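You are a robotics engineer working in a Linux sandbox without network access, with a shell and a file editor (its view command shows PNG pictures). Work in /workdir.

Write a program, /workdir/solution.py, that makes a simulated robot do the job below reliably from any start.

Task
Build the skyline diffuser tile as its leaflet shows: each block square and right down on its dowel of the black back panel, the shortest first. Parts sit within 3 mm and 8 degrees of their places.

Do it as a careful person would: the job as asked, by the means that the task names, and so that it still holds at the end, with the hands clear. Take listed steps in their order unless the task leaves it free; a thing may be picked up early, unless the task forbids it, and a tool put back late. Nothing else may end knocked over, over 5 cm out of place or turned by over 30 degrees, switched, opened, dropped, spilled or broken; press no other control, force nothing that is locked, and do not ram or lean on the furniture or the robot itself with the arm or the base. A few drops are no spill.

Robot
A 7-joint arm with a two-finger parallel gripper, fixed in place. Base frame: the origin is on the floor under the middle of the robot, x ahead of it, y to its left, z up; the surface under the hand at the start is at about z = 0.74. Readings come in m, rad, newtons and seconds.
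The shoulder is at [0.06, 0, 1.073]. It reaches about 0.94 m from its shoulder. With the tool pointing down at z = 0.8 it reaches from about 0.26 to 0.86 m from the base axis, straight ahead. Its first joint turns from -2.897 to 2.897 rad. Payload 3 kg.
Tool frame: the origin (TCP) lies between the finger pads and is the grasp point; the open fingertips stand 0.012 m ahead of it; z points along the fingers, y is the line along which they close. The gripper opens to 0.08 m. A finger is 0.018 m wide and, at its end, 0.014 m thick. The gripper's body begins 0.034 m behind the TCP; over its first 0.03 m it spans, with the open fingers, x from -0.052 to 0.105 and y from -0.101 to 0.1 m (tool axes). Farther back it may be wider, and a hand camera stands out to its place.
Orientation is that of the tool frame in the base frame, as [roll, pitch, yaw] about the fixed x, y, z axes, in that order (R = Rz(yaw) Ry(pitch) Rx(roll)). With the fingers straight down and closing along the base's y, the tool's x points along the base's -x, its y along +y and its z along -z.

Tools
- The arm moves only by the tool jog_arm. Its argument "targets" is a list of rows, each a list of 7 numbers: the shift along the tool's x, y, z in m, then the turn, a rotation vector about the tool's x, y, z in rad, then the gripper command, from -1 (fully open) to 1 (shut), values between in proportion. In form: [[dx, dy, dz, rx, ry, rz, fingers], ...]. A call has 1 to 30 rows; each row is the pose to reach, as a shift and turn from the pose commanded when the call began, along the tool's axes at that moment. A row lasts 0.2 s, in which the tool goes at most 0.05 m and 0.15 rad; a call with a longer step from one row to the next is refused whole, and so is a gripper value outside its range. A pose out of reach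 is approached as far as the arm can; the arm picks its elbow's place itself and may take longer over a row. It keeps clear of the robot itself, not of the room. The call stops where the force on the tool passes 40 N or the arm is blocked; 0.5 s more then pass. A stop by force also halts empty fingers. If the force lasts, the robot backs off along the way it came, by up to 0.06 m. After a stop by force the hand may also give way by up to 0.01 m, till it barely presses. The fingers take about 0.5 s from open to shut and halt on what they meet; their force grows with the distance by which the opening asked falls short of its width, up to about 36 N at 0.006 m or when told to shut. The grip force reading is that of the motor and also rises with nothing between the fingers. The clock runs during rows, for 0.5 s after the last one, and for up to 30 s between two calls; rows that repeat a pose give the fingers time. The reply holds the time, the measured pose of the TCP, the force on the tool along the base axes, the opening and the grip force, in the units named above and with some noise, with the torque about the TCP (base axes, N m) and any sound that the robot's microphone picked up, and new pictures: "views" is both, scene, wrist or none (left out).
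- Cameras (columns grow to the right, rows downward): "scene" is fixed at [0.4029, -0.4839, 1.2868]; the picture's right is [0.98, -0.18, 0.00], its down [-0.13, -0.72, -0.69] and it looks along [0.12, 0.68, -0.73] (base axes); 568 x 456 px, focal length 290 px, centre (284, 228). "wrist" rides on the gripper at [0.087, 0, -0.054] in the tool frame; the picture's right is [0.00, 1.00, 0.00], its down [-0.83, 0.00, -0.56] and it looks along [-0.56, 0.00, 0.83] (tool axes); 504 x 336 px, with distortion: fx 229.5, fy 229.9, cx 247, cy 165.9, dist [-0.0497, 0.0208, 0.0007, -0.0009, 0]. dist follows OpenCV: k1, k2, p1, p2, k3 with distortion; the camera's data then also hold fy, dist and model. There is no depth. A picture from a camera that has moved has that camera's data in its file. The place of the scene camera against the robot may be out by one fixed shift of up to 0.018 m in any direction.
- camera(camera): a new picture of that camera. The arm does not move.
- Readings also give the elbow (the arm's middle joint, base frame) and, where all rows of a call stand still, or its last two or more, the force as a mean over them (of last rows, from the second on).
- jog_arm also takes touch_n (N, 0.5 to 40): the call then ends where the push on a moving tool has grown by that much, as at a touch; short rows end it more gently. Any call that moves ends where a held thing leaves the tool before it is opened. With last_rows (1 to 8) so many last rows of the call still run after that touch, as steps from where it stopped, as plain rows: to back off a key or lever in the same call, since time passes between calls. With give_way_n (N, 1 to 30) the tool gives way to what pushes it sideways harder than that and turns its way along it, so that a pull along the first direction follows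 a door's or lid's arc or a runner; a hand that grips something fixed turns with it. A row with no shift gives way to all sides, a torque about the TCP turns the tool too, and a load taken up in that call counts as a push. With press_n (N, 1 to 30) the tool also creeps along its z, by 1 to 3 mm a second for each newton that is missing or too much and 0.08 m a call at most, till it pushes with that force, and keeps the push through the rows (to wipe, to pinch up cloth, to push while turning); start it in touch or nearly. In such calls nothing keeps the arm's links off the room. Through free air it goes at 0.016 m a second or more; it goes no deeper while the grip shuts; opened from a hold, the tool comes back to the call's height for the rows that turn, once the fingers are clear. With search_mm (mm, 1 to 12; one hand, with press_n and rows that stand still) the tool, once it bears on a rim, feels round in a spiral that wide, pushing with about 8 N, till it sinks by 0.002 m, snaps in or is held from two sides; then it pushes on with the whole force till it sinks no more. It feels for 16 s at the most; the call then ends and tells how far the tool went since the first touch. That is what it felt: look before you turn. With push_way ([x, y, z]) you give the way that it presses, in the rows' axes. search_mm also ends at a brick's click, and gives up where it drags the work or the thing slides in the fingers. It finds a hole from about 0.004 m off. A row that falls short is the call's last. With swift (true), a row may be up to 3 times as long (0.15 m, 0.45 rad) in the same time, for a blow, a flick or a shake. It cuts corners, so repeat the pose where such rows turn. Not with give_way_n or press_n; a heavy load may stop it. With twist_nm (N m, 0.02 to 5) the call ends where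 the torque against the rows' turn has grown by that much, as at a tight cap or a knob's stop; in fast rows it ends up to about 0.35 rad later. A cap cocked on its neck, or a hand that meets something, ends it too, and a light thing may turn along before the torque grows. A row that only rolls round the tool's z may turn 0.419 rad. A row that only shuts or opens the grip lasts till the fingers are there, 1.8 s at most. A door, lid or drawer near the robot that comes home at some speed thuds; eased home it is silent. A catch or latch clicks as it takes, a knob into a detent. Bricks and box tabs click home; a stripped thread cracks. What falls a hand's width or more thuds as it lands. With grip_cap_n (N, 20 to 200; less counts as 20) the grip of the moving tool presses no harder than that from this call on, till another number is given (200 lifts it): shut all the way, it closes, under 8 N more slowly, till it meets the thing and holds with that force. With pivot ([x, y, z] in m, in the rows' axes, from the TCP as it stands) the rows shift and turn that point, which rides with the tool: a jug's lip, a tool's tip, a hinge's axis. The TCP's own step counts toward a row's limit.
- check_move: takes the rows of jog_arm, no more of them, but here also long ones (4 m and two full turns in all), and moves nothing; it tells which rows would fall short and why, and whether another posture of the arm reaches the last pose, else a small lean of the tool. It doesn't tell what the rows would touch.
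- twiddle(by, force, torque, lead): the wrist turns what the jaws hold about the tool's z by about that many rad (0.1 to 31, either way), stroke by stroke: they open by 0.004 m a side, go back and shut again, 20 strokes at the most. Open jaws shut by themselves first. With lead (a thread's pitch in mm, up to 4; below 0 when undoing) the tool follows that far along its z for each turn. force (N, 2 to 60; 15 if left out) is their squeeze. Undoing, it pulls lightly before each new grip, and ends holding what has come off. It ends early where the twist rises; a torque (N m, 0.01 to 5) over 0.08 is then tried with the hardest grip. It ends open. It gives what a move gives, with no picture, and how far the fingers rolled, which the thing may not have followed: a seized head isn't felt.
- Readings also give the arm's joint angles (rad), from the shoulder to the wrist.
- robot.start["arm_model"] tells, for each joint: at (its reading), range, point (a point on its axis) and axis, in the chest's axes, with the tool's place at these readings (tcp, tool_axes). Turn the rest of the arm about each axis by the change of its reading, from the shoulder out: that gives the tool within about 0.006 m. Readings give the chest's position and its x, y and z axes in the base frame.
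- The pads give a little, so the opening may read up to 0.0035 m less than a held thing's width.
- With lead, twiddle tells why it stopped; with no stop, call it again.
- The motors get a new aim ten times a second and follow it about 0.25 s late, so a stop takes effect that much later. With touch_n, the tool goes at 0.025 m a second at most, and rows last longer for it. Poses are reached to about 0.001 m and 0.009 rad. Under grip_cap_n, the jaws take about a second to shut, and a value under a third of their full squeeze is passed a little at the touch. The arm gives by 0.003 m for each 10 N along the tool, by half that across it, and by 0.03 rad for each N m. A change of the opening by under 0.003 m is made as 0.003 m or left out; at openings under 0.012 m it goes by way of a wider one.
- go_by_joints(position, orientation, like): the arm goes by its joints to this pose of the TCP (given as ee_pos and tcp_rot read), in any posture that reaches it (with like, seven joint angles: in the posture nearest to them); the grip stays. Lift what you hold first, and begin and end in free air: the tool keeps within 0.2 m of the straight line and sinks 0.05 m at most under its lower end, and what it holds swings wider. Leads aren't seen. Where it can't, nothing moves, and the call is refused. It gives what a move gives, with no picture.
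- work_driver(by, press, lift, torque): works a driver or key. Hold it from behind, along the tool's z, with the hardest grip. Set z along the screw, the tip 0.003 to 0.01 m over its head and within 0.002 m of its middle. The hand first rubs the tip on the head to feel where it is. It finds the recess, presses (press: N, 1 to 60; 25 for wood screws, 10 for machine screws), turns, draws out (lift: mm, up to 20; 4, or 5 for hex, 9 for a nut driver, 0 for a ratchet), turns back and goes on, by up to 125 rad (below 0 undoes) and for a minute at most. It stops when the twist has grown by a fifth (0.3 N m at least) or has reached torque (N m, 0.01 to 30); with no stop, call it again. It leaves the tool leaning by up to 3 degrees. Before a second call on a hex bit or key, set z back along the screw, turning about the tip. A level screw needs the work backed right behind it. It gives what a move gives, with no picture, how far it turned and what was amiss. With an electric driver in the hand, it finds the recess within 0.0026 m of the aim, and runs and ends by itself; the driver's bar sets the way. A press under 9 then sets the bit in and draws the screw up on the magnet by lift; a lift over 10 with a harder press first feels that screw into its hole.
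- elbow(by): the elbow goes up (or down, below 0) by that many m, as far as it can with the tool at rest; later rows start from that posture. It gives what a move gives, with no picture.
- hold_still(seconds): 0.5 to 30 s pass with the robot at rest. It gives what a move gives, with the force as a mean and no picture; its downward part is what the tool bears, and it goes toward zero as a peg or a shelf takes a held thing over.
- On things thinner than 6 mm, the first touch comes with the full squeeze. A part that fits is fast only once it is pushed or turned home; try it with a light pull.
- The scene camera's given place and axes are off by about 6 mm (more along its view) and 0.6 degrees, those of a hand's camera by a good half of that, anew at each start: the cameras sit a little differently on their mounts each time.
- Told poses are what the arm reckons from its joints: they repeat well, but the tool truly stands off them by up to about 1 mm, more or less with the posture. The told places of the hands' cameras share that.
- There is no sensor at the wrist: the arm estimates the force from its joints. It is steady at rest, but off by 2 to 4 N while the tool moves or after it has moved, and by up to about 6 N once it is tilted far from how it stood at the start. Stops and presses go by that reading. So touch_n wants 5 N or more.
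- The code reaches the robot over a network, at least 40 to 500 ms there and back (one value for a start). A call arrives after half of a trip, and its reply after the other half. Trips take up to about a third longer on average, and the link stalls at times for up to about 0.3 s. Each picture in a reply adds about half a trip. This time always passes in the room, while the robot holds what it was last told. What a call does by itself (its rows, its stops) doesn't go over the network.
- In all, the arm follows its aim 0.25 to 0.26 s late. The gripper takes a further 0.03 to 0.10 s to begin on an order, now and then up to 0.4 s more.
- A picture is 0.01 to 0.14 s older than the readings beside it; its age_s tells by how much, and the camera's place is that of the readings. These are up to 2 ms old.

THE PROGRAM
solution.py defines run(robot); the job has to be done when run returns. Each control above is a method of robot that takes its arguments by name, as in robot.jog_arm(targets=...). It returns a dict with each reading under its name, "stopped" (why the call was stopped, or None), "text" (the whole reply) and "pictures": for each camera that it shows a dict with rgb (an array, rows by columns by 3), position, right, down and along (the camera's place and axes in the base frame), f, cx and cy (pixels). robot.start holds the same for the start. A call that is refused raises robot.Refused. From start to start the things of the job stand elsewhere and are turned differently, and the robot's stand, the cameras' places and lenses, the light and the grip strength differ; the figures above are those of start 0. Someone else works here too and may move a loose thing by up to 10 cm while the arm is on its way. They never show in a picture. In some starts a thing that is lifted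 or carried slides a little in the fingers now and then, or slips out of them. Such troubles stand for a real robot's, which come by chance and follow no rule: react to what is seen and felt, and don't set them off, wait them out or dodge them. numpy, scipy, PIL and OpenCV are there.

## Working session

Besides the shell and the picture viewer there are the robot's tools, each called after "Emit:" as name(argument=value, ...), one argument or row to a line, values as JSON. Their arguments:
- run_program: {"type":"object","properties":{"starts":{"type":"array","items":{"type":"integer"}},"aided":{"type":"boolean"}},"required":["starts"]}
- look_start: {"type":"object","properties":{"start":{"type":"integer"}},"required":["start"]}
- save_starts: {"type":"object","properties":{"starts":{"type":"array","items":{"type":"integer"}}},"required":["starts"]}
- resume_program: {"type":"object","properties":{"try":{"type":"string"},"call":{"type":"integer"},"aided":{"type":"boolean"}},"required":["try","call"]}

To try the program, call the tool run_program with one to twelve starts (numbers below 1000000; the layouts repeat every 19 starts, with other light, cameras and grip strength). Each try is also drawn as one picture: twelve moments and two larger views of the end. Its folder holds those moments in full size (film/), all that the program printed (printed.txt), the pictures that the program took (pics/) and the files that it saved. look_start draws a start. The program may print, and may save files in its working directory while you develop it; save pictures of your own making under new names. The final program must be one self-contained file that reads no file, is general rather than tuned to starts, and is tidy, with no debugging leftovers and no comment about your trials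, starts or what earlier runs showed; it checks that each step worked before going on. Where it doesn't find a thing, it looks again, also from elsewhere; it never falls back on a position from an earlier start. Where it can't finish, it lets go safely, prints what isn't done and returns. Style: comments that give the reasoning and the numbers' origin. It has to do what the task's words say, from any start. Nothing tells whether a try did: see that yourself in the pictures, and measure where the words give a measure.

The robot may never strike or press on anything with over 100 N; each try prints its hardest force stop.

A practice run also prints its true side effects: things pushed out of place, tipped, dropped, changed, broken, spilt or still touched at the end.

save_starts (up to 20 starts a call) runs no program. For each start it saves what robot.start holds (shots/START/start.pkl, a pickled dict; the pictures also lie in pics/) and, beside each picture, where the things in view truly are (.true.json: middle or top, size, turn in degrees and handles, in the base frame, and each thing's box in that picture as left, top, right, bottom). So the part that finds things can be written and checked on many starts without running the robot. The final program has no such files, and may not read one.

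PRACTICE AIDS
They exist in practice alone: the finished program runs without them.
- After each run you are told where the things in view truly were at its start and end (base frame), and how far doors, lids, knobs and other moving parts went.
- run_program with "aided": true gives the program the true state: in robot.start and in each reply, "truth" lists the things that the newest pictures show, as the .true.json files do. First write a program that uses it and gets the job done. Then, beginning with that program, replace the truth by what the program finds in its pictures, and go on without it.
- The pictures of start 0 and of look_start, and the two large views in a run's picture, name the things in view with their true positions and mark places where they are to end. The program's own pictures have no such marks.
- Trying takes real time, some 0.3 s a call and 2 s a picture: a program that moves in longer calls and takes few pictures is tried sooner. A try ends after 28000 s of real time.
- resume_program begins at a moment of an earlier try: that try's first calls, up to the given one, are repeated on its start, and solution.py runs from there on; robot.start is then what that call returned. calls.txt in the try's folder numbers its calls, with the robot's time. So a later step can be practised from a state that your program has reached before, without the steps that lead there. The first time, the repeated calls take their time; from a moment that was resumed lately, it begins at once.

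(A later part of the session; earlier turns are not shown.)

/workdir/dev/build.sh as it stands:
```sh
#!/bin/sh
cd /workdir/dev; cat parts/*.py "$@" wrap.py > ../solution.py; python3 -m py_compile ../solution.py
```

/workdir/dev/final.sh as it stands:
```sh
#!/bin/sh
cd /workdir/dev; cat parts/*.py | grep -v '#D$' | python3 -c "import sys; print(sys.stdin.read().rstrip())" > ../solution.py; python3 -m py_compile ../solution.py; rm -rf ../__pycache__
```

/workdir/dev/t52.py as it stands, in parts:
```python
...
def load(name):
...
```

```bash
cd /workdir/dev; cat wrap.py; cat parts/60_arm.py; sed -n 130,275p parts/80_job.py
```

```text
_run = run
def run(robot):
    import pickle, traceback
    log = []
    start = dict(robot.start)
    if 'scene' not in start.get('pictures', {}):
        start.update(robot.jog_arm(targets=[[0, 0, -0.02, 0, 0, 0, -1]] * 3, views='both'))
    def keep(name, kw, r):
        q = {k: v for k, v in r.items() if k not in ('scene', 'wrist')}
        q['pictures'] = {c: {a: b for a, b in p.items() if a != 'rgb'} for c, p in r.get('pictures', {}).items()}
        log.append((name, kw, q))
    class Proxy:
        Refused = robot.Refused
        def __getattr__(self, name):
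            def call(**kw):
                r = getattr(robot, name)(**kw)
                keep(name, kw, r)
                return r
            return call
    Proxy.start = start
    keep('start', {}, start)
    try:
        _run(Proxy())
    except Exception:
        traceback.print_exc(file=__import__('sys').stdout)
    pickle.dump(log, open('log.pkl', 'wb'))
    print('\n' * 3000)
# ------------------------------------------------------------------------------ the arm

def azimuth(position):
    """The direction in which the arm points to reach a position."""
    return heading(position - SHOULDER)


def twist(at):
    """The hand's yaw against the arm's direction, counted as the last joint can turn it.

    That joint's range lets the hand turn from about -120 to +210 degrees.
    """
    yaw = heading(at[..., :3, 1]) - np.pi / 2
    return wrap(yaw - azimuth(at[..., :3, 3]) - np.pi / 4) + np.pi / 4


def way(start, end, step, angle):
    """Poses along a straight line, at most step and angle apart, starting and ending gently."""
    yaws = [twist(at) + azimuth(at[:3, 3]) for at in (start, end)]
    leans = [turn(-yaw * UP) @ at[:3, :3] for yaw, at in zip(yaws, (start, end))]
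    shift, spin = end[:3, 3] - start[:3, 3], yaws[1] - yaws[0]
    tip = turn_vector(leans[1] @ leans[0].T)
    # The eased pace peaks at 1.5 times its mean.
    count = int(1.5 * max(np.linalg.norm(shift) / step, (abs(spin) + np.linalg.norm(tip)) / angle)) + 1
    shares = [s * s * (3 - 2 * s) for s in np.arange(1, count + 1) / count]
    return [pose(start[:3, 3] + s * shift, turn((yaws[0] + s * spin) * UP) @ turn(s * tip) @ leans[0])
            for s in shares]


class Arm:
    """Moves the tool to poses in the base frame, and notices when a held block is lost."""

    def __init__(self, robot):
        self.robot = robot
        self.reply = robot.start
        self.aim = self.tool        # rows count from the commanded pose, so that is kept track of
        self.opening = FULLY_OPEN
        self.holding = False
        self.at_limit = False       # whether the last move fell short
        self.mount, self.reference = np.eye(4), None        # for its views; both are learnt at the panel

    @property
    def tool(self):
        return tool_pose(self.reply)

    def rows(self, poses):
        """The poses as rows for jog_arm."""
        rows, before = [], np.zeros(3)
        for at in poses:
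            step = np.linalg.inv(self.aim) @ at
            spin = turn_vector(step[:3, :3])
            # Past half a turn the vector has to grow on, or the hand would go back the other way.
            before = min(spin, spin - 2 * np.pi * unit(spin), key=lambda vector: np.linalg.norm(vector - before))
            rows.append(np.r_[step[:3, 3], before, 1 - 2 * self.opening / FULLY_OPEN].tolist())
        return rows

    def jog(self, poses, **options):
        """Runs through the poses. Returns False if the hand met something on the way."""
        for first in range(0, len(poses), 20):      # a call takes 30 rows at most
            part = poses[first:first + 20]
            self.reply = self.robot.jog_arm(targets=self.rows(part), **options)
            self.at_limit = "out of reach" in self.reply["text"]
            self.aim = self.tool if self.reply["stopped"] or self.at_limit else part[-1]
            if self.holding and (self.reply["width"] < SIDE / 2 or "left the tool" in self.reply["text"]):
                self.holding = False
                raise Setback("the block slipped out of the fingers")
            if self.at_limit:
                raise Setback("a pose was out of reach")
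            if self.reply["stopped"]:
                return False
        return True

    def move(self, poses):
        """A move that should meet nothing; two rows at rest let the arm catch up with its aim."""
        if not self.jog(poses + poses[-1:] * 2):
            raise Setback("a move was stopped: " + self.reply["stopped"])

    def go(self, *targets):
        """A brisk move through free air, from one target to the next."""
        step = 0.035 if self.holding else 0.045     # a row may go 0.05 m and turn 0.15 rad
        self.move([at for start, end in zip((self.aim,) + targets, targets) for at in way(start, end, step, 0.14)])
        # Joint friction leaves the tool a little off its aim, any way round. Leaning towards the
        # readings evens that out and keeps the reckoned aim from drifting.
        self.aim = nudged(self.aim, 0.4 * difference(self.aim, self.tool))
        self.lift_elbow()

    def glide(self, target):
        """A slow move next to other things. It takes out the error that the readings show."""
        self.move(way(self.aim, nudged(self.aim, difference(self.tool, target)), 0.015, 0.05))

    def rise(self, by):
        self.move(way(self.aim, shifted(self.aim, UP * by), 0.02, 0.05))

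    def feel(self, shifts, force=TOUCH, step=0.0025):
        """A slow move through shifts from the present aim. Returns False if it ends at a touch."""
        shifts = np.r_[np.zeros((1, 3)), np.atleast_2d(shifts)]
        poses = [shifted(self.aim, shift) for start, end in zip(shifts, shifts[1:])
                 for shift in np.linspace(start, end, int(np.linalg.norm(end - start) / step) + 2)[1:]]
        return self.jog(poses + poses[-1:], touch_n=force)

    def set_fingers(self, opening):
        self.opening, self.holding = opening, False
        with suppress(Setback):     # the fingers work even with the arm at a limit
            self.jog([self.aim] * 3)        # they take 0.5 s

    def lift_elbow(self):
        """The elbow drifts aside as the arm works, and the third joint winds up with it."""
        if abs(self.reply["joint angles"][2]) > 0.4:
            self.reply = self.robot.elbow(by=0.3)

    def unwind(self):
        """Brings an arm that is wound up, or at a limit, back to its plain posture, high over the table."""
        # The third and fifth joints are near 0 in that posture; 1.3 is about half way to their stops.
        if max(abs(self.reply["joint angles"][joint]) for joint in (2, 4)) < 1.3 and not self.at_limit:
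            return
        with suppress(Setback):     # the hand may swing wide on this way, so it rises first if it can
            self.rise(max(TABLE + 0.35 - self.aim[2, 3], 0))
        yaw = azimuth(self.tool[:3, 3])
        with suppress(self.robot.Refused):
            self.reply = self.robot.go_by_joints(position=(turn(yaw * UP) @ (0.45, 0, TABLE + 0.4)).tolist(),
                                                 orientation=[np.pi, 0, float(wrap(yaw + np.pi))],
                                                 like=[float(yaw), 0, 0, 2, 0, 1.3, 0])
            self.aim, self.at_limit = self.tool, False
        print("  unwound", np.round(self.reply["joint angles"], 1))  #D

    def can_reach(self, *targets):
        """Whether the arm can go through these poses, one after the other, from where it is."""
        poses = [at for start, end in zip((self.aim,) + targets, targets) for at in way(start, end, 1.0, 1.5)]
        with suppress(self.robot.Refused):      # more turning in all than can be checked
            return "would fall short" not in self.robot.check_move(targets=self.rows(poses))["text"]
        return False

    def look(self):
        """A view from the hand camera."""
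        picture = self.robot.camera(camera="wrist")
        return View({**self.reply, **picture}, mount=self.mount, reference=self.reference)


        block = self.bench.placed[slot]
        turned = wrap(heading(block.axes[:, 0]) - self.bench.panel.yaw, np.pi / 2)
        goals = [(nudged(block.at, np.r_[0, 0, 0, -turned * UP]), 0)]
        if abs(turned) > SQUARE:
            return Task(self.square_up, [block], goals, slot)
        return Task(self.press_down, [block], goals, slot, pressing=True)

    # --- Taking

    def sight(self, block):
        """Measures the block that the hand is going for; someone may have moved it meanwhile."""
        bench = self.bench
        views = [self.arm.look()]
        leeway = [0.003, 0.003, 0, 0, 0, 0.05]      # it stays on what it rests on
        fitted, share = fit_block(views, bench.screens(views, block), block, leeway, (6, 4, 2, 1.5))
        print("  sight", (difference(block.at, fitted.at) * 1000).round(1)[[0, 1, 2, 5]], "share %.2f" % share)  #D
        if share < 0.35:        # the bare table offers an edge by chance at a fifth of the points
            bench.forget(block)
            raise Setback(f"the {block.colour} block is not where it was")
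        block.at = fitted.at
        if any(bench.is_gone(views, other) for other in bench.loose
               if other is not block and other.distance(block.centre) < 0.2):
            raise Setback("a block near the hand has been moved")

    def take(self, move):
        """Goes down round the block in two steps, with a look before each, and grips it."""
        arm, bench, block = self.arm, self.bench, move.block
        take, _ = move.ends
        out = unit(UP - take[:3, 1] * take[2, 1])       # upwards, but along the pads
        over = block.top - take[2, 3] + FINGERTIP + 0.015       # the fingertips 15 mm over its top
        arm.set_fingers(move.opening)
        bench.travel(shifted(take, out * over + UP * (APPROACH - over)))
        for height in (over, 0):
            self.sight(block)
            target = shifted(block.at @ move.grip, out * height)
            arm.glide(pose(arm.tool[:3, 3], target[:3, :3]))
            if not arm.feel(target[:3, 3] - arm.tool[:3, 3], step=0.04):
                raise Setback("the hand touched something on its way down")
        self.sight(block)
        arm.set_fingers(0)
        print("  width %.4f" % arm.reply["width"], arm.reply["grasp_force"])  #D
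        bench.forget(block)
        # The pads give, so the opening reads up to 3.5 mm less than the block's width.
        if not SIDE - 0.005 < arm.reply["width"] < SIDE + 0.002:
            raise Setback(f"the fingers did not close on the {block.colour} block")
        arm.holding = True
        # The pads centre the block and square it up; along them it stays where it was seen.
        planned, seen = np.linalg.inv(move.grip), np.linalg.inv(arm.tool) @ block.at
        bench.held = block.moved_to(nudged(planned, difference(planned, seen) * (1, 0, 1, 0, 1, 0)))

    @property
    def in_hand(self):
        """The held block, with its pose in the base frame."""
        return self.bench.held.moved_to(self.arm.tool @ self.bench.held.at)

    def measure_held(self):
        """Finds how the block sits in the hand now."""
        fitted = fit_held(self.arm.look(), self.in_hand)
        self.bench.held = fitted.moved_to(np.linalg.inv(self.arm.tool) @ fitted.at)

    # --- Setting down

    def tool_for(self, at):
        """The tool's pose that brings the held block to a pose."""
        return at @ np.linalg.inv(self.bench.held.at)

    def hand_fits(self, goal, slot=None):
        """Whether the hand has room to bring the block to the goal, as it sits in the fingers now."""
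        obstacles = self.bench.fixed(but=slot) + self.bench.loose
        return clearances(self.tool_for(goal)[None], hand_parts(RELEASE), obstacles).min() > 0

    def foot_height(self):
        """Of the held block's lower face, over the panel."""
        block = self.in_hand
        return apply(block.at, -UP * block.size[2] / 2)[2] - self.bench.panel.top

    def stages(self, slot, margin):
        """(height, sideways offset) at which to pass each neighbour's top, and then the dowel's.

        The gaps are only 1 mm. So the block keeps away from the neighbour whose top comes next;
        along those that it has passed already it can slide.
        """
        bench = self.bench
        towards = {}
        for other, block in bench.placed.items():
            step = np.array([other[0] - slot[0], slot[1] - other[1], 0])
            if abs(step).max() == 1:
                towards[block.size[2]] = towards.get(block.size[2], 0) + step
        return [(height, -margin * bench.panel.at[:3, :3] @ np.sign(towards[height]))
                for height in sorted(towards, reverse=True)] + [(DOWEL[2], np.zeros(3))]

    def lower(self, slot, goal, aside, margin):
        """Lowers the block past its neighbours and onto its dowel, until it meets something."""
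        arm = self.arm
        stages = self.stages(slot, margin)
        height, offset = stages[0]
        for above in (0.02, 0.013, 0.006):
            # Joint friction differs with the direction, so the aim is corrected on the way down.
            at = offset + aside + UP * (height + above)
            arm.glide(self.tool_for(shifted(goal, at)))
        for height, offset in stages:
            path = np.array([offset + aside + UP * (height + above) for above in (0.004, -0.005)])
            # The arm is springy: a block can be held up by 3 mm before the force tells.
            if not arm.feel(path - at) or self.foot_height() > path[-1, 2] + 0.003:
                return
            at = path[-1]
        arm.feel(-at - UP * 0.012)      # aimed below the panel, so that it ends at a touch

    def press_home(self, height):
        """Presses harder and harder until height() says that the block is down: dowels may be tight."""
        for force in (20, 30, 38):      # the robot stops by itself at 40
            self.arm.feel(-UP * (max(height(), 0) + 0.025), force)      # the arm gives 3 mm for each 10 N
            print("   pressed", force, round(height() * 1000, 1))  #D
            if height() < SEATED:
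                return True
        return False

    def insert(self, slot, goal):
        """Sets the held block on its dowel and presses it right down."""
        arm, bench = self.arm, self.bench
        hover = self.stages(slot, 0)[0][0] + 0.025
        bench.travel(self.tool_for(shifted(goal, UP * hover)))
        # The hole's chamfer catches the dowel from about 3 mm off; further tries ring that area.
        for attempt, aside in enumerate(np.r_[np.zeros((2, 3)), 0.0025 * compass(6)]):
            self.measure_held()
            if not self.hand_fits(goal, slot):
                raise Setback("the block has slid too far in the fingers")
            self.lower(slot, goal, aside, 0.003 if attempt else 0.0015)     # a wider berth after a miss
            print("   rest", ((apply(arm.tool @ bench.held.at, -UP * bench.held.size[2] / 2) - bench.panel.foot(slot)) * 1000).round(1), (difference(goal, arm.tool @ self.bench.held.at)[3:] * 1000).round(0))  #D
            if self.foot_height() < DOWEL[2] - 0.004:       # higher up it stands on the dowel's tip
                self.press_home(self.foot_height)
                if self.foot_height() < DOWEL[2] / 2:
                    return
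            arm.rise(max(hover - self.foot_height(), 0))
        raise Setback("the block does not go onto its dowel")

    def let_go(self):
        """Opens the fingers and lifts them off the block."""
        self.bench.held = None
        self.arm.set_fingers(RELEASE)
        self.arm.rise(0.06)

    def sink(self):
        """Lowers the held block onto what is below. If it pivots between the pads, no touch may be felt."""
        self.arm.feel(-UP * (self.in_hand.corners[:, 2].min() - self.bench.table + 0.012))
```

```bash
cd /workdir/dev; ./build.sh; md5sum ../solution.py
```

```text
9cf646d321843cba1315a1d113cc3acc  ../solution.py
```

Emit:
run_program(
  starts=[4006],
)

```text
start 4006: the program ran to its end; ended at 516 s after 286 calls; force stops 0; side effects: none; picture: runs/029_start4006/film.png
truly, at the start (base frame, m): white diffuser block middle [0.682, 0.187, 0.754], turned -51.0 degrees; white diffuser block middle [0.375, -0.021, 0.754], turned 159.0 degrees; orange diffuser block middle [0.433, -0.273, 0.762], turned -76.0 degrees; orange diffuser block middle [0.42, -0.09, 0.762], turned 175.0 degrees; teal diffuser block middle [0.552, 0.144, 0.769], turned -173.0 degrees; teal diffuser block middle [0.459, -0.183, 0.769], turned 151.0 degrees; grey diffuser block middle [0.644, -0.256, 0.777], turned -29.0 degrees; grey diffuser block middle [0.355, 0.17, 0.777], turned 155.0 degrees; brown diffuser block middle [0.583, -0.162, 0.784], turned -135.0 degrees; brown diffuser block middle [0.473, 0.166, 0.784], turned -61.0 degrees; diffuser leaflet middle [0.823, -0.086, 0.873], turned -99.0 degrees; red scrap tray middle [0.38, -0.455, 0.752], turned -90.0 degrees
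truly, at the end (base frame, m): white diffuser block middle [0.56, -0.015, 0.766], turned -90.0 degrees; white diffuser block middle [0.519, 0.067, 0.766], turned 0.0 degrees; orange diffuser block middle [0.519, 0.026, 0.774], turned 90.0 degrees; orange diffuser block middle [0.561, -0.056, 0.774], turned 90.0 degrees; teal diffuser block middle [0.56, 0.067, 0.781], turned -179.0 degrees; teal diffuser block middle [0.519, -0.057, 0.781], turned -180.0 degrees; grey diffuser block middle [0.561, -0.097, 0.789], turned -89.0 degrees; grey diffuser block middle [0.519, -0.015, 0.789], turned 90.0 degrees; brown diffuser block middle [0.519, -0.097, 0.796], turned -90.0 degrees; brown diffuser block middle [0.561, 0.026, 0.796], turned 0.0 degrees; diffuser leaflet middle [0.823, -0.086, 0.873], turned -99.0 degrees
```

```bash
cd /workdir/dev; ./final.sh; md5sum ../solution.py solution_final_v8.py; cd ..; grep -v '^$' runs/029_start4006/printed.txt | grep -E "pressed|Looking|rest|of 10|move|press" | head -70
python3 - <<'E'
import pickle, numpy as np
log = pickle.load(open('/workdir/runs/029_start4006/log.pkl','rb'))
for i,(n,kw,r) in enumerate(log):
    if r.get('stopped') and kw.get('touch_n',0)!=10:
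        print(i,n,kw.get('touch_n'),r['stopped'],np.round(r['ft_force'],1))
E
```

```text
b97917914521071284c447e8e9b3abd8  ../solution.py
b97917914521071284c447e8e9b3abd8  solution_final_v8.py
move white cost 5.6 lean 20 20 twist 71 -97 [0.01  0.    0.015] 0.068 [] 0
   rest [ 0.4 -0.1 -0.3] [-0.  3.  2.]
   pressed 20 -4.1
move white cost 5.3 lean 0 0 twist -67 -87 [-0.    -0.01   0.015] 0.068 [] 0
   rest [ 0.2 -0.2 -0.2] [ 5. -4. -4.]
   pressed 20 -1.2
move orange cost 1.3 lean 0 0 twist -40 87 [0.    0.    0.011] 0.068 [] 0
   rest [ 0.1  0.3 -0.3] [ 3. -2. -2.]
   pressed 20 -0.7
move orange cost 1.8 lean 0 0 twist 9 -84 [0.    0.    0.011] 0.068 [] 0
   rest [ 0.3 -0.4 -0.3] [7. 2. 8.]
   pressed 20 -0.6
move teal cost 0.8 lean 0 0 twist -4 7 [0.    0.    0.019] 0.068 [] 0
   rest [ 0.3 -0.1 -0. ] [4. 9. 2.]
   pressed 20 -0.5
move teal cost 2.0 lean 20 20 twist -10 -8 [0.    0.    0.019] 0.068 [] 0
   rest [-0.1 -0.3 -0.2] [-1.  1.  5.]
   pressed 20 -0.5
move grey cost 1.8 lean 20 20 twist -55 -88 [0.    0.    0.026] 0.068 [] 0
   rest [-0.2 -0.4 -0.3] [0. 1. 2.]
   pressed 20 -0.7
move grey cost 4.5 lean 0 0 twist -6 -79 [0.    0.    0.026] 0.068 [] 0
   rest [ 0.3 -0.1 -0. ] [ 7. -6.  8.]
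   pressed 20 -4.2
move brown cost 0.6 lean 0 0 twist -29 12 [0.    0.    0.034] 0.068 [] 0
   rest [ 0.4 -0.2 -0.1] [-2.  5. -1.]
   pressed 20 -0.3
move brown cost 0.9 lean 0 0 twist -84 -3 [0.    0.    0.034] 0.068 [] 0
   rest [ 0.8  0.3 -0.6] [6. 0. 7.]
   pressed 20 -1.4
10 of 10 blocks are on their dowels.
49 jog_arm 20 stopped in row 7: the force on the tool changed by as much as was asked; the commanded pose now lies on the row's line, as far along as the tool got [ 1.6 -0.1 -1.1]
73 jog_arm 20 stopped in row 5: the force on the tool changed by as much as was asked; the commanded pose now lies on the row's line, as far along as the tool got [ 0.  -0.6  0.2]
99 jog_arm 20 stopped in row 5: the force on the tool changed by as much as was asked; the commanded pose now lies on the row's line, as far along as the tool got [ 0.9 -1.1  0.1]
125 jog_arm 20 stopped in row 5: the force on the tool changed by as much as was asked; the commanded pose now lies on the row's line, as far along as the tool got [ 0.3 -0.5 -0.6]
150 jog_arm 20 stopped in row 5: the force on the tool changed by as much as was asked; the commanded pose now lies on the row's line, as far along as the tool got [-0.2  1.7  1. ]
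174 jog_arm 20 stopped in row 5: the force on the tool changed by as much as was asked; the commanded pose now lies on the row's line, as far along as the tool got [0.2 0.8 0.8]
200 jog_arm 20 stopped in row 5: the force on the tool changed by as much as was asked; the commanded pose now lies on the row's line, as far along as the tool got [-4.   0.2 12.5]
225 jog_arm 20 stopped in row 7: the force on the tool changed by as much as was asked; the commanded pose now lies on the row's line, as far along as the tool got [ 0.  -0.7  0.6]
251 jog_arm 20 stopped in row 5: the force on the tool changed by as much as was asked; the commanded pose now lies on the row's line, as far along as the tool got [0.9 0.9 1. ]
277 jog_arm 20 stopped in row 6: the force on the tool changed by as much as was asked; the commanded pose now lies on the row's line, as far along as the tool got [ 0.6 -0.2 -0.2]
```

```bash
cd /workdir; sed -n 140,316p runs/028_start4006/calls.txt | awk '{printf "%s %s %s;", $1,$2,substr($4,1,3)} END{print ""}'
```

```text
140 283.2 cam;141 284.8 jog;142 287.9 jog;143 288.2 cam;144 289.8 jog;145 292.2 jog;146 292.5 cam;147 294.3 jog;148 299.1 jog;149 300.9 jog;150 301.2 cam;151 302.8 jog;152 304.2 jog;153 305.6 jog;154 307.7 jog;155 310.0 jog;156 312.2 jog;157 314.0 jog;158 315.6 jog;159 317.8 jog;160 318.1 cam;161 318.9 che;162 320.5 jog;163 324.5 jog;164 324.8 cam;165 326.3 jog;166 329.5 jog;167 329.8 cam;168 331.4 jog;169 333.8 jog;170 334.2 cam;171 335.9 jog;172 339.8 jog;173 340.1 cam;174 341.6 jog;175 342.9 jog;176 344.3 jog;177 346.3 jog;178 348.7 jog;179 351.2 jog;180 353.3 jog;181 355.0 jog;182 356.4 jog;183 358.6 jog;184 358.9 cam;185 359.5 che;186 361.1 jog;187 364.1 jog;188 364.3 cam;189 365.9 jog;190 369.1 jog;191 369.4 cam;192 371.0 jog;193 373.5 jog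;194 373.7 cam;195 375.5 jog;196 378.9 jog;197 379.2 cam;198 380.7 jog;199 382.1 jog;200 383.5 jog;201 385.6 jog;202 388.0 jog;203 390.4 jog;204 392.5 jog;205 394.3 jog;206 395.9 jog;207 398.1 jog;208 398.3 cam;209 399.0 che;210 400.6 jog;211 403.8 jog;212 404.9 elb;213 405.1 cam;214 406.7 jog;215 409.8 jog;216 410.1 cam;217 411.7 jog;218 414.2 jog;219 414.5 cam;220 416.3 jog;221 421.1 jog;222 421.4 cam;223 422.9 jog;224 424.3 jog;225 425.6 jog;226 427.6 jog;227 430.0 jog;228 432.4 jog;229 434.7 jog;230 436.9 jog;231 438.7 jog;232 440.3 jog;233 442.5 jog;234 442.8 cam;235 443.3 che;236 444.7 jog;237 449.3 jog;238 449.6 cam;239 451.1 jog;240 454.3 jog;241 454.5 cam;242 456.1 jog;243 458.6 jog;244 458.9 cam;245 460.6 jog;246 465.4 jog;247 465.7 cam;248 468.8 jog;249 470.2 jog;250 471.6 jog;251 473.5 jog;252 475.9 jog;253 479.5 jog;254 481.6 jog;255 483.5 jog;256 484.9 jog;257 487.1 jog;258 487.4 cam;259 488.1 che;260 489.7 jog;261 494.5 jog;262 496.7 jog;263 497.0 cam;264 498.7 jog;265 501.8 jog;266 502.1 cam;267 503.6 jog;268 506.0 jog;269 506.4 cam;270 508.1 jog;271 512.9 jog;272 513.2 cam;273 514.7 jog;274 516.1 jog;275 517.5 jog;276 519.5 jog;277 521.9 jog;278 524.4 jog;279 527.9 jog;280 530.1 jog;281 531.9 jog;282 533.5 jog;283 535.7 jog;284 536.2 cam;285 536.8 che;286 538.4 jog;287 541.8 jog;288 542.1 cam;289 543.6 jog;290 546.7 jog;291 547.1 cam;292 548.6 jog;293 551.1 jog;294 551.4 cam;295 553.1 jog;296 557.6 jog;297 557.9 cam;298 559.5 jog;299 560.8 jog;300 562.2 jog;301 564.2 jog;302 566.7 jog;303 569.1 jog;304 571.5 jog;305 573.9 jog;306 576.1 jog;307 578.0 jog;308 579.5 jog;309 581.8 jog;310 582.0 cam;311 582.5 che;312 585.0 jog;313 585.2 cam;314 585.6 che;315 588.0 jog;316 588.3 cam;
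```

```bash
cd /workdir; cat > solution.py <<'E'
def run(robot):
    s = robot.start
    print(s.get("stopped"), s.get("ee_pos"), s.get("ft_force"), s.get("width"))
    print(s.get("text", "")[:700])
E
```

```text
(no output)
```

Emit:
resume_program(
  try="028_start4006",
  call=107,
)

```text
start 4006: the program ran to its end; ended at 226 s after 0 calls; force stops 1, the hardest at 40 N; side effects: tile white1 is still touched; picture: runs/030_start4006/film.png
truly, at the start (base frame, m): white diffuser block middle [0.682, 0.187, 0.754], turned -51.0 degrees; white diffuser block middle [0.375, -0.021, 0.754], turned 159.0 degrees; orange diffuser block middle [0.433, -0.273, 0.762], turned -76.0 degrees; orange diffuser block middle [0.42, -0.09, 0.762], turned 175.0 degrees; teal diffuser block middle [0.552, 0.144, 0.769], turned -173.0 degrees; teal diffuser block middle [0.459, -0.183, 0.769], turned 151.0 degrees; grey diffuser block middle [0.644, -0.256, 0.777], turned -29.0 degrees; grey diffuser block middle [0.355, 0.17, 0.777], turned 155.0 degrees; brown diffuser block middle [0.583, -0.162, 0.784], turned -135.0 degrees; brown diffuser block middle [0.473, 0.166, 0.784], turned -61.0 degrees; diffuser leaflet middle [0.823, -0.086, 0.873], turned -99.0 degrees; red scrap tray middle [0.38, -0.455, 0.752], turned -90.0 degrees
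truly, at the end (base frame, m): white diffuser block middle [0.519, 0.067, 0.766], turned 90.0 degrees; white diffuser block middle [0.561, -0.015, 0.766], turned 90.0 degrees; orange diffuser block middle [0.433, -0.273, 0.762], turned -76.0 degrees; orange diffuser block middle [0.42, -0.09, 0.762], turned 175.0 degrees; teal diffuser block middle [0.459, -0.183, 0.769], turned 151.0 degrees; grey diffuser block middle [0.644, -0.256, 0.777], turned -29.0 degrees; grey diffuser block middle [0.355, 0.17, 0.777], turned 155.0 degrees; brown diffuser block middle [0.583, -0.162, 0.784], turned -135.0 degrees; brown diffuser block middle [0.473, 0.166, 0.784], turned -61.0 degrees; diffuser leaflet middle [0.823, -0.086, 0.873], turned -99.0 degrees
stopped in row 7: the force on the tool passed its limit at 40 N (the readings are from after the stop); the commanded pose is now the measured one [0.5603, -0.024, 0.7758] [1.1, 0.5, 0.0] 0.0398
time: 225.6
ee_pos: [0.5603, -0.024, 0.7758]
tcp_rot: [3.14, -0.181, 1.574]
ft_force: [1.1, 0.5, 0.0]
moment: [-0.02, 0.19, -0.12]
width: 0.0398
grasp_force: 22.6
joint angles: [-0.157, 0.461, 0.098, 2.339, 0.38, 0.38, 1.143]
elbow: [0.2731, -0.026, 1.3202]
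joints allow a turn about the tool's z of: [1.396, -5.76]
chest position: [-0.0001, -0.0, 1.073]
chest axes: [[1.0, 0.0, 0.0001], [0.0, 1.0, 0.0], [-0.0001, 0.0, 1.0]]
stops so far: 1, the hardest at 40 N
stopped in row 7: the force on the tool passed its limit at 40 N (the readings are from after the stop); the commanded pose is now the measured one
```

Emit:
resume_program(
  try="028_start4006",
  call=205,
)

```text
start 4006: the program ran to its end; ended at 395 s after 0 calls; force stops 1, the hardest at 40 N; side effects: tile teal0 is still touched; picture: runs/031_start4006/film.png
truly, at the start (base frame, m): white diffuser block middle [0.682, 0.187, 0.754], turned -51.0 degrees; white diffuser block middle [0.375, -0.021, 0.754], turned 159.0 degrees; orange diffuser block middle [0.433, -0.273, 0.762], turned -76.0 degrees; orange diffuser block middle [0.42, -0.09, 0.762], turned 175.0 degrees; teal diffuser block middle [0.552, 0.144, 0.769], turned -173.0 degrees; teal diffuser block middle [0.459, -0.183, 0.769], turned 151.0 degrees; grey diffuser block middle [0.644, -0.256, 0.777], turned -29.0 degrees; grey diffuser block middle [0.355, 0.17, 0.777], turned 155.0 degrees; brown diffuser block middle [0.583, -0.162, 0.784], turned -135.0 degrees; brown diffuser block middle [0.473, 0.166, 0.784], turned -61.0 degrees; diffuser leaflet middle [0.823, -0.086, 0.873], turned -99.0 degrees; red scrap tray middle [0.38, -0.455, 0.752], turned -90.0 degrees
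truly, at the end (base frame, m): white diffuser block middle [0.519, 0.067, 0.766], turned 90.0 degrees; white diffuser block middle [0.561, -0.015, 0.766], turned 89.0 degrees; orange diffuser block middle [0.52, 0.025, 0.774], turned 89.0 degrees; orange diffuser block middle [0.561, -0.056, 0.774], turned 90.0 degrees; teal diffuser block middle [0.56, 0.067, 0.781], turned 180.0 degrees; teal diffuser block middle [0.519, -0.057, 0.781], turned 180.0 degrees; grey diffuser block middle [0.644, -0.256, 0.777], turned -29.0 degrees; grey diffuser block middle [0.355, 0.17, 0.777], turned 155.0 degrees; brown diffuser block middle [0.583, -0.162, 0.784], turned -135.0 degrees; brown diffuser block middle [0.473, 0.166, 0.784], turned -61.0 degrees; diffuser leaflet middle [0.823, -0.086, 0.873], turned -99.0 degrees; snake plant middle [0.44, 0.44, 0.8], turned 180.0 degrees
stopped in row 5: the force on the tool changed by as much as was asked; the commanded pose now lies on the row's line, as far along as the tool got [0.5594, 0.0672, 0.7995] [1.0, 1.4, -0.6] 0.0399
time: 394.5
ee_pos: [0.5594, 0.0672, 0.7995]
tcp_rot: [3.14, -0.347, 3.14]
ft_force: [1.0, 1.4, -0.6]
moment: [-0.14, 0.11, -0.15]
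width: 0.0399
grasp_force: 22.6
joint angles: [-0.096, 0.51, 0.216, 2.105, -0.084, 0.887, 0.178]
elbow: [0.2851, -0.004, 1.3102]
joints allow a turn about the tool's z of: [2.618, -4.363]
chest position: [-0.0001, -0.0, 1.073]
chest axes: [[1.0, 0.0, 0.0001], [0.0, 1.0, 0.0], [-0.0001, 0.0, 1.0]]
stops so far: 1, the hardest at 40 N
stopped in row 5: the force on the tool changed by as much as was asked; the commanded pose now lies on the row's line, as far along as the tool got
```

Emit:
resume_program(
  try="028_start4006",
  call=307,
)

```text
start 4006: the program ran to its end; ended at 582 s after 0 calls; force stops 0; side effects: none; picture: runs/032_start4006/film.png
truly, at the start (base frame, m): white diffuser block middle [0.682, 0.187, 0.754], turned -51.0 degrees; white diffuser block middle [0.375, -0.021, 0.754], turned 159.0 degrees; orange diffuser block middle [0.433, -0.273, 0.762], turned -76.0 degrees; orange diffuser block middle [0.42, -0.09, 0.762], turned 175.0 degrees; teal diffuser block middle [0.552, 0.144, 0.769], turned -173.0 degrees; teal diffuser block middle [0.459, -0.183, 0.769], turned 151.0 degrees; grey diffuser block middle [0.644, -0.256, 0.777], turned -29.0 degrees; grey diffuser block middle [0.355, 0.17, 0.777], turned 155.0 degrees; brown diffuser block middle [0.583, -0.162, 0.784], turned -135.0 degrees; brown diffuser block middle [0.473, 0.166, 0.784], turned -61.0 degrees; diffuser leaflet middle [0.823, -0.086, 0.873], turned -99.0 degrees; red scrap tray middle [0.38, -0.455, 0.752], turned -90.0 degrees
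truly, at the end (base frame, m): white diffuser block middle [0.52, 0.067, 0.766], turned 90.0 degrees; white diffuser block middle [0.561, -0.015, 0.766], turned 89.0 degrees; orange diffuser block middle [0.52, 0.025, 0.774], turned 89.0 degrees; orange diffuser block middle [0.561, -0.056, 0.774], turned 90.0 degrees; teal diffuser block middle [0.561, 0.067, 0.781], turned 178.0 degrees; teal diffuser block middle [0.519, -0.056, 0.781], turned 179.0 degrees; grey diffuser block middle [0.644, -0.256, 0.777], turned -30.0 degrees; grey diffuser block middle [0.465, 0.112, 0.76], turned -154.0 degrees; brown diffuser block middle [0.583, -0.162, 0.784], turned -135.0 degrees; brown diffuser block middle [0.472, 0.171, 0.784], turned -63.0 degrees; diffuser leaflet middle [0.823, -0.086, 0.873], turned -99.0 degrees; snake plant middle [0.44, 0.44, 0.8], turned 180.0 degrees
None [0.5212, 0.0638, 0.815] [1.5, 0.3, 1.4] 0.0
time: 581.6
ee_pos: [0.5212, 0.0638, 0.815]
tcp_rot: [3.131, -0.002, -2.956]
ft_force: [1.5, 0.3, 1.4]
moment: [-0.05, 0.17, 0.02]
width: 0.0
grasp_force: 17.9
joint angles: [0.12, 0.281, 0.016, 2.505, 0.017, 0.36, -0.066]
elbow: [0.2261, 0.021, 1.3542]
joints allow a turn about the tool's z of: [2.967, -4.363]
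chest position: [-0.0, -0.0, 1.073]
chest axes: [[1.0, 0.0, 0.0], [0.0, 1.0, 0.0], [0.0, 0.0, 1.0]]
stops so far: 1, the hardest at 40 N
```

```bash
cd /workdir; cp solution.py dev/probe.py; cp dev/solution_final_v8.py solution.py; md5sum solution.py
```

```text
b97917914521071284c447e8e9b3abd8  solution.py
```

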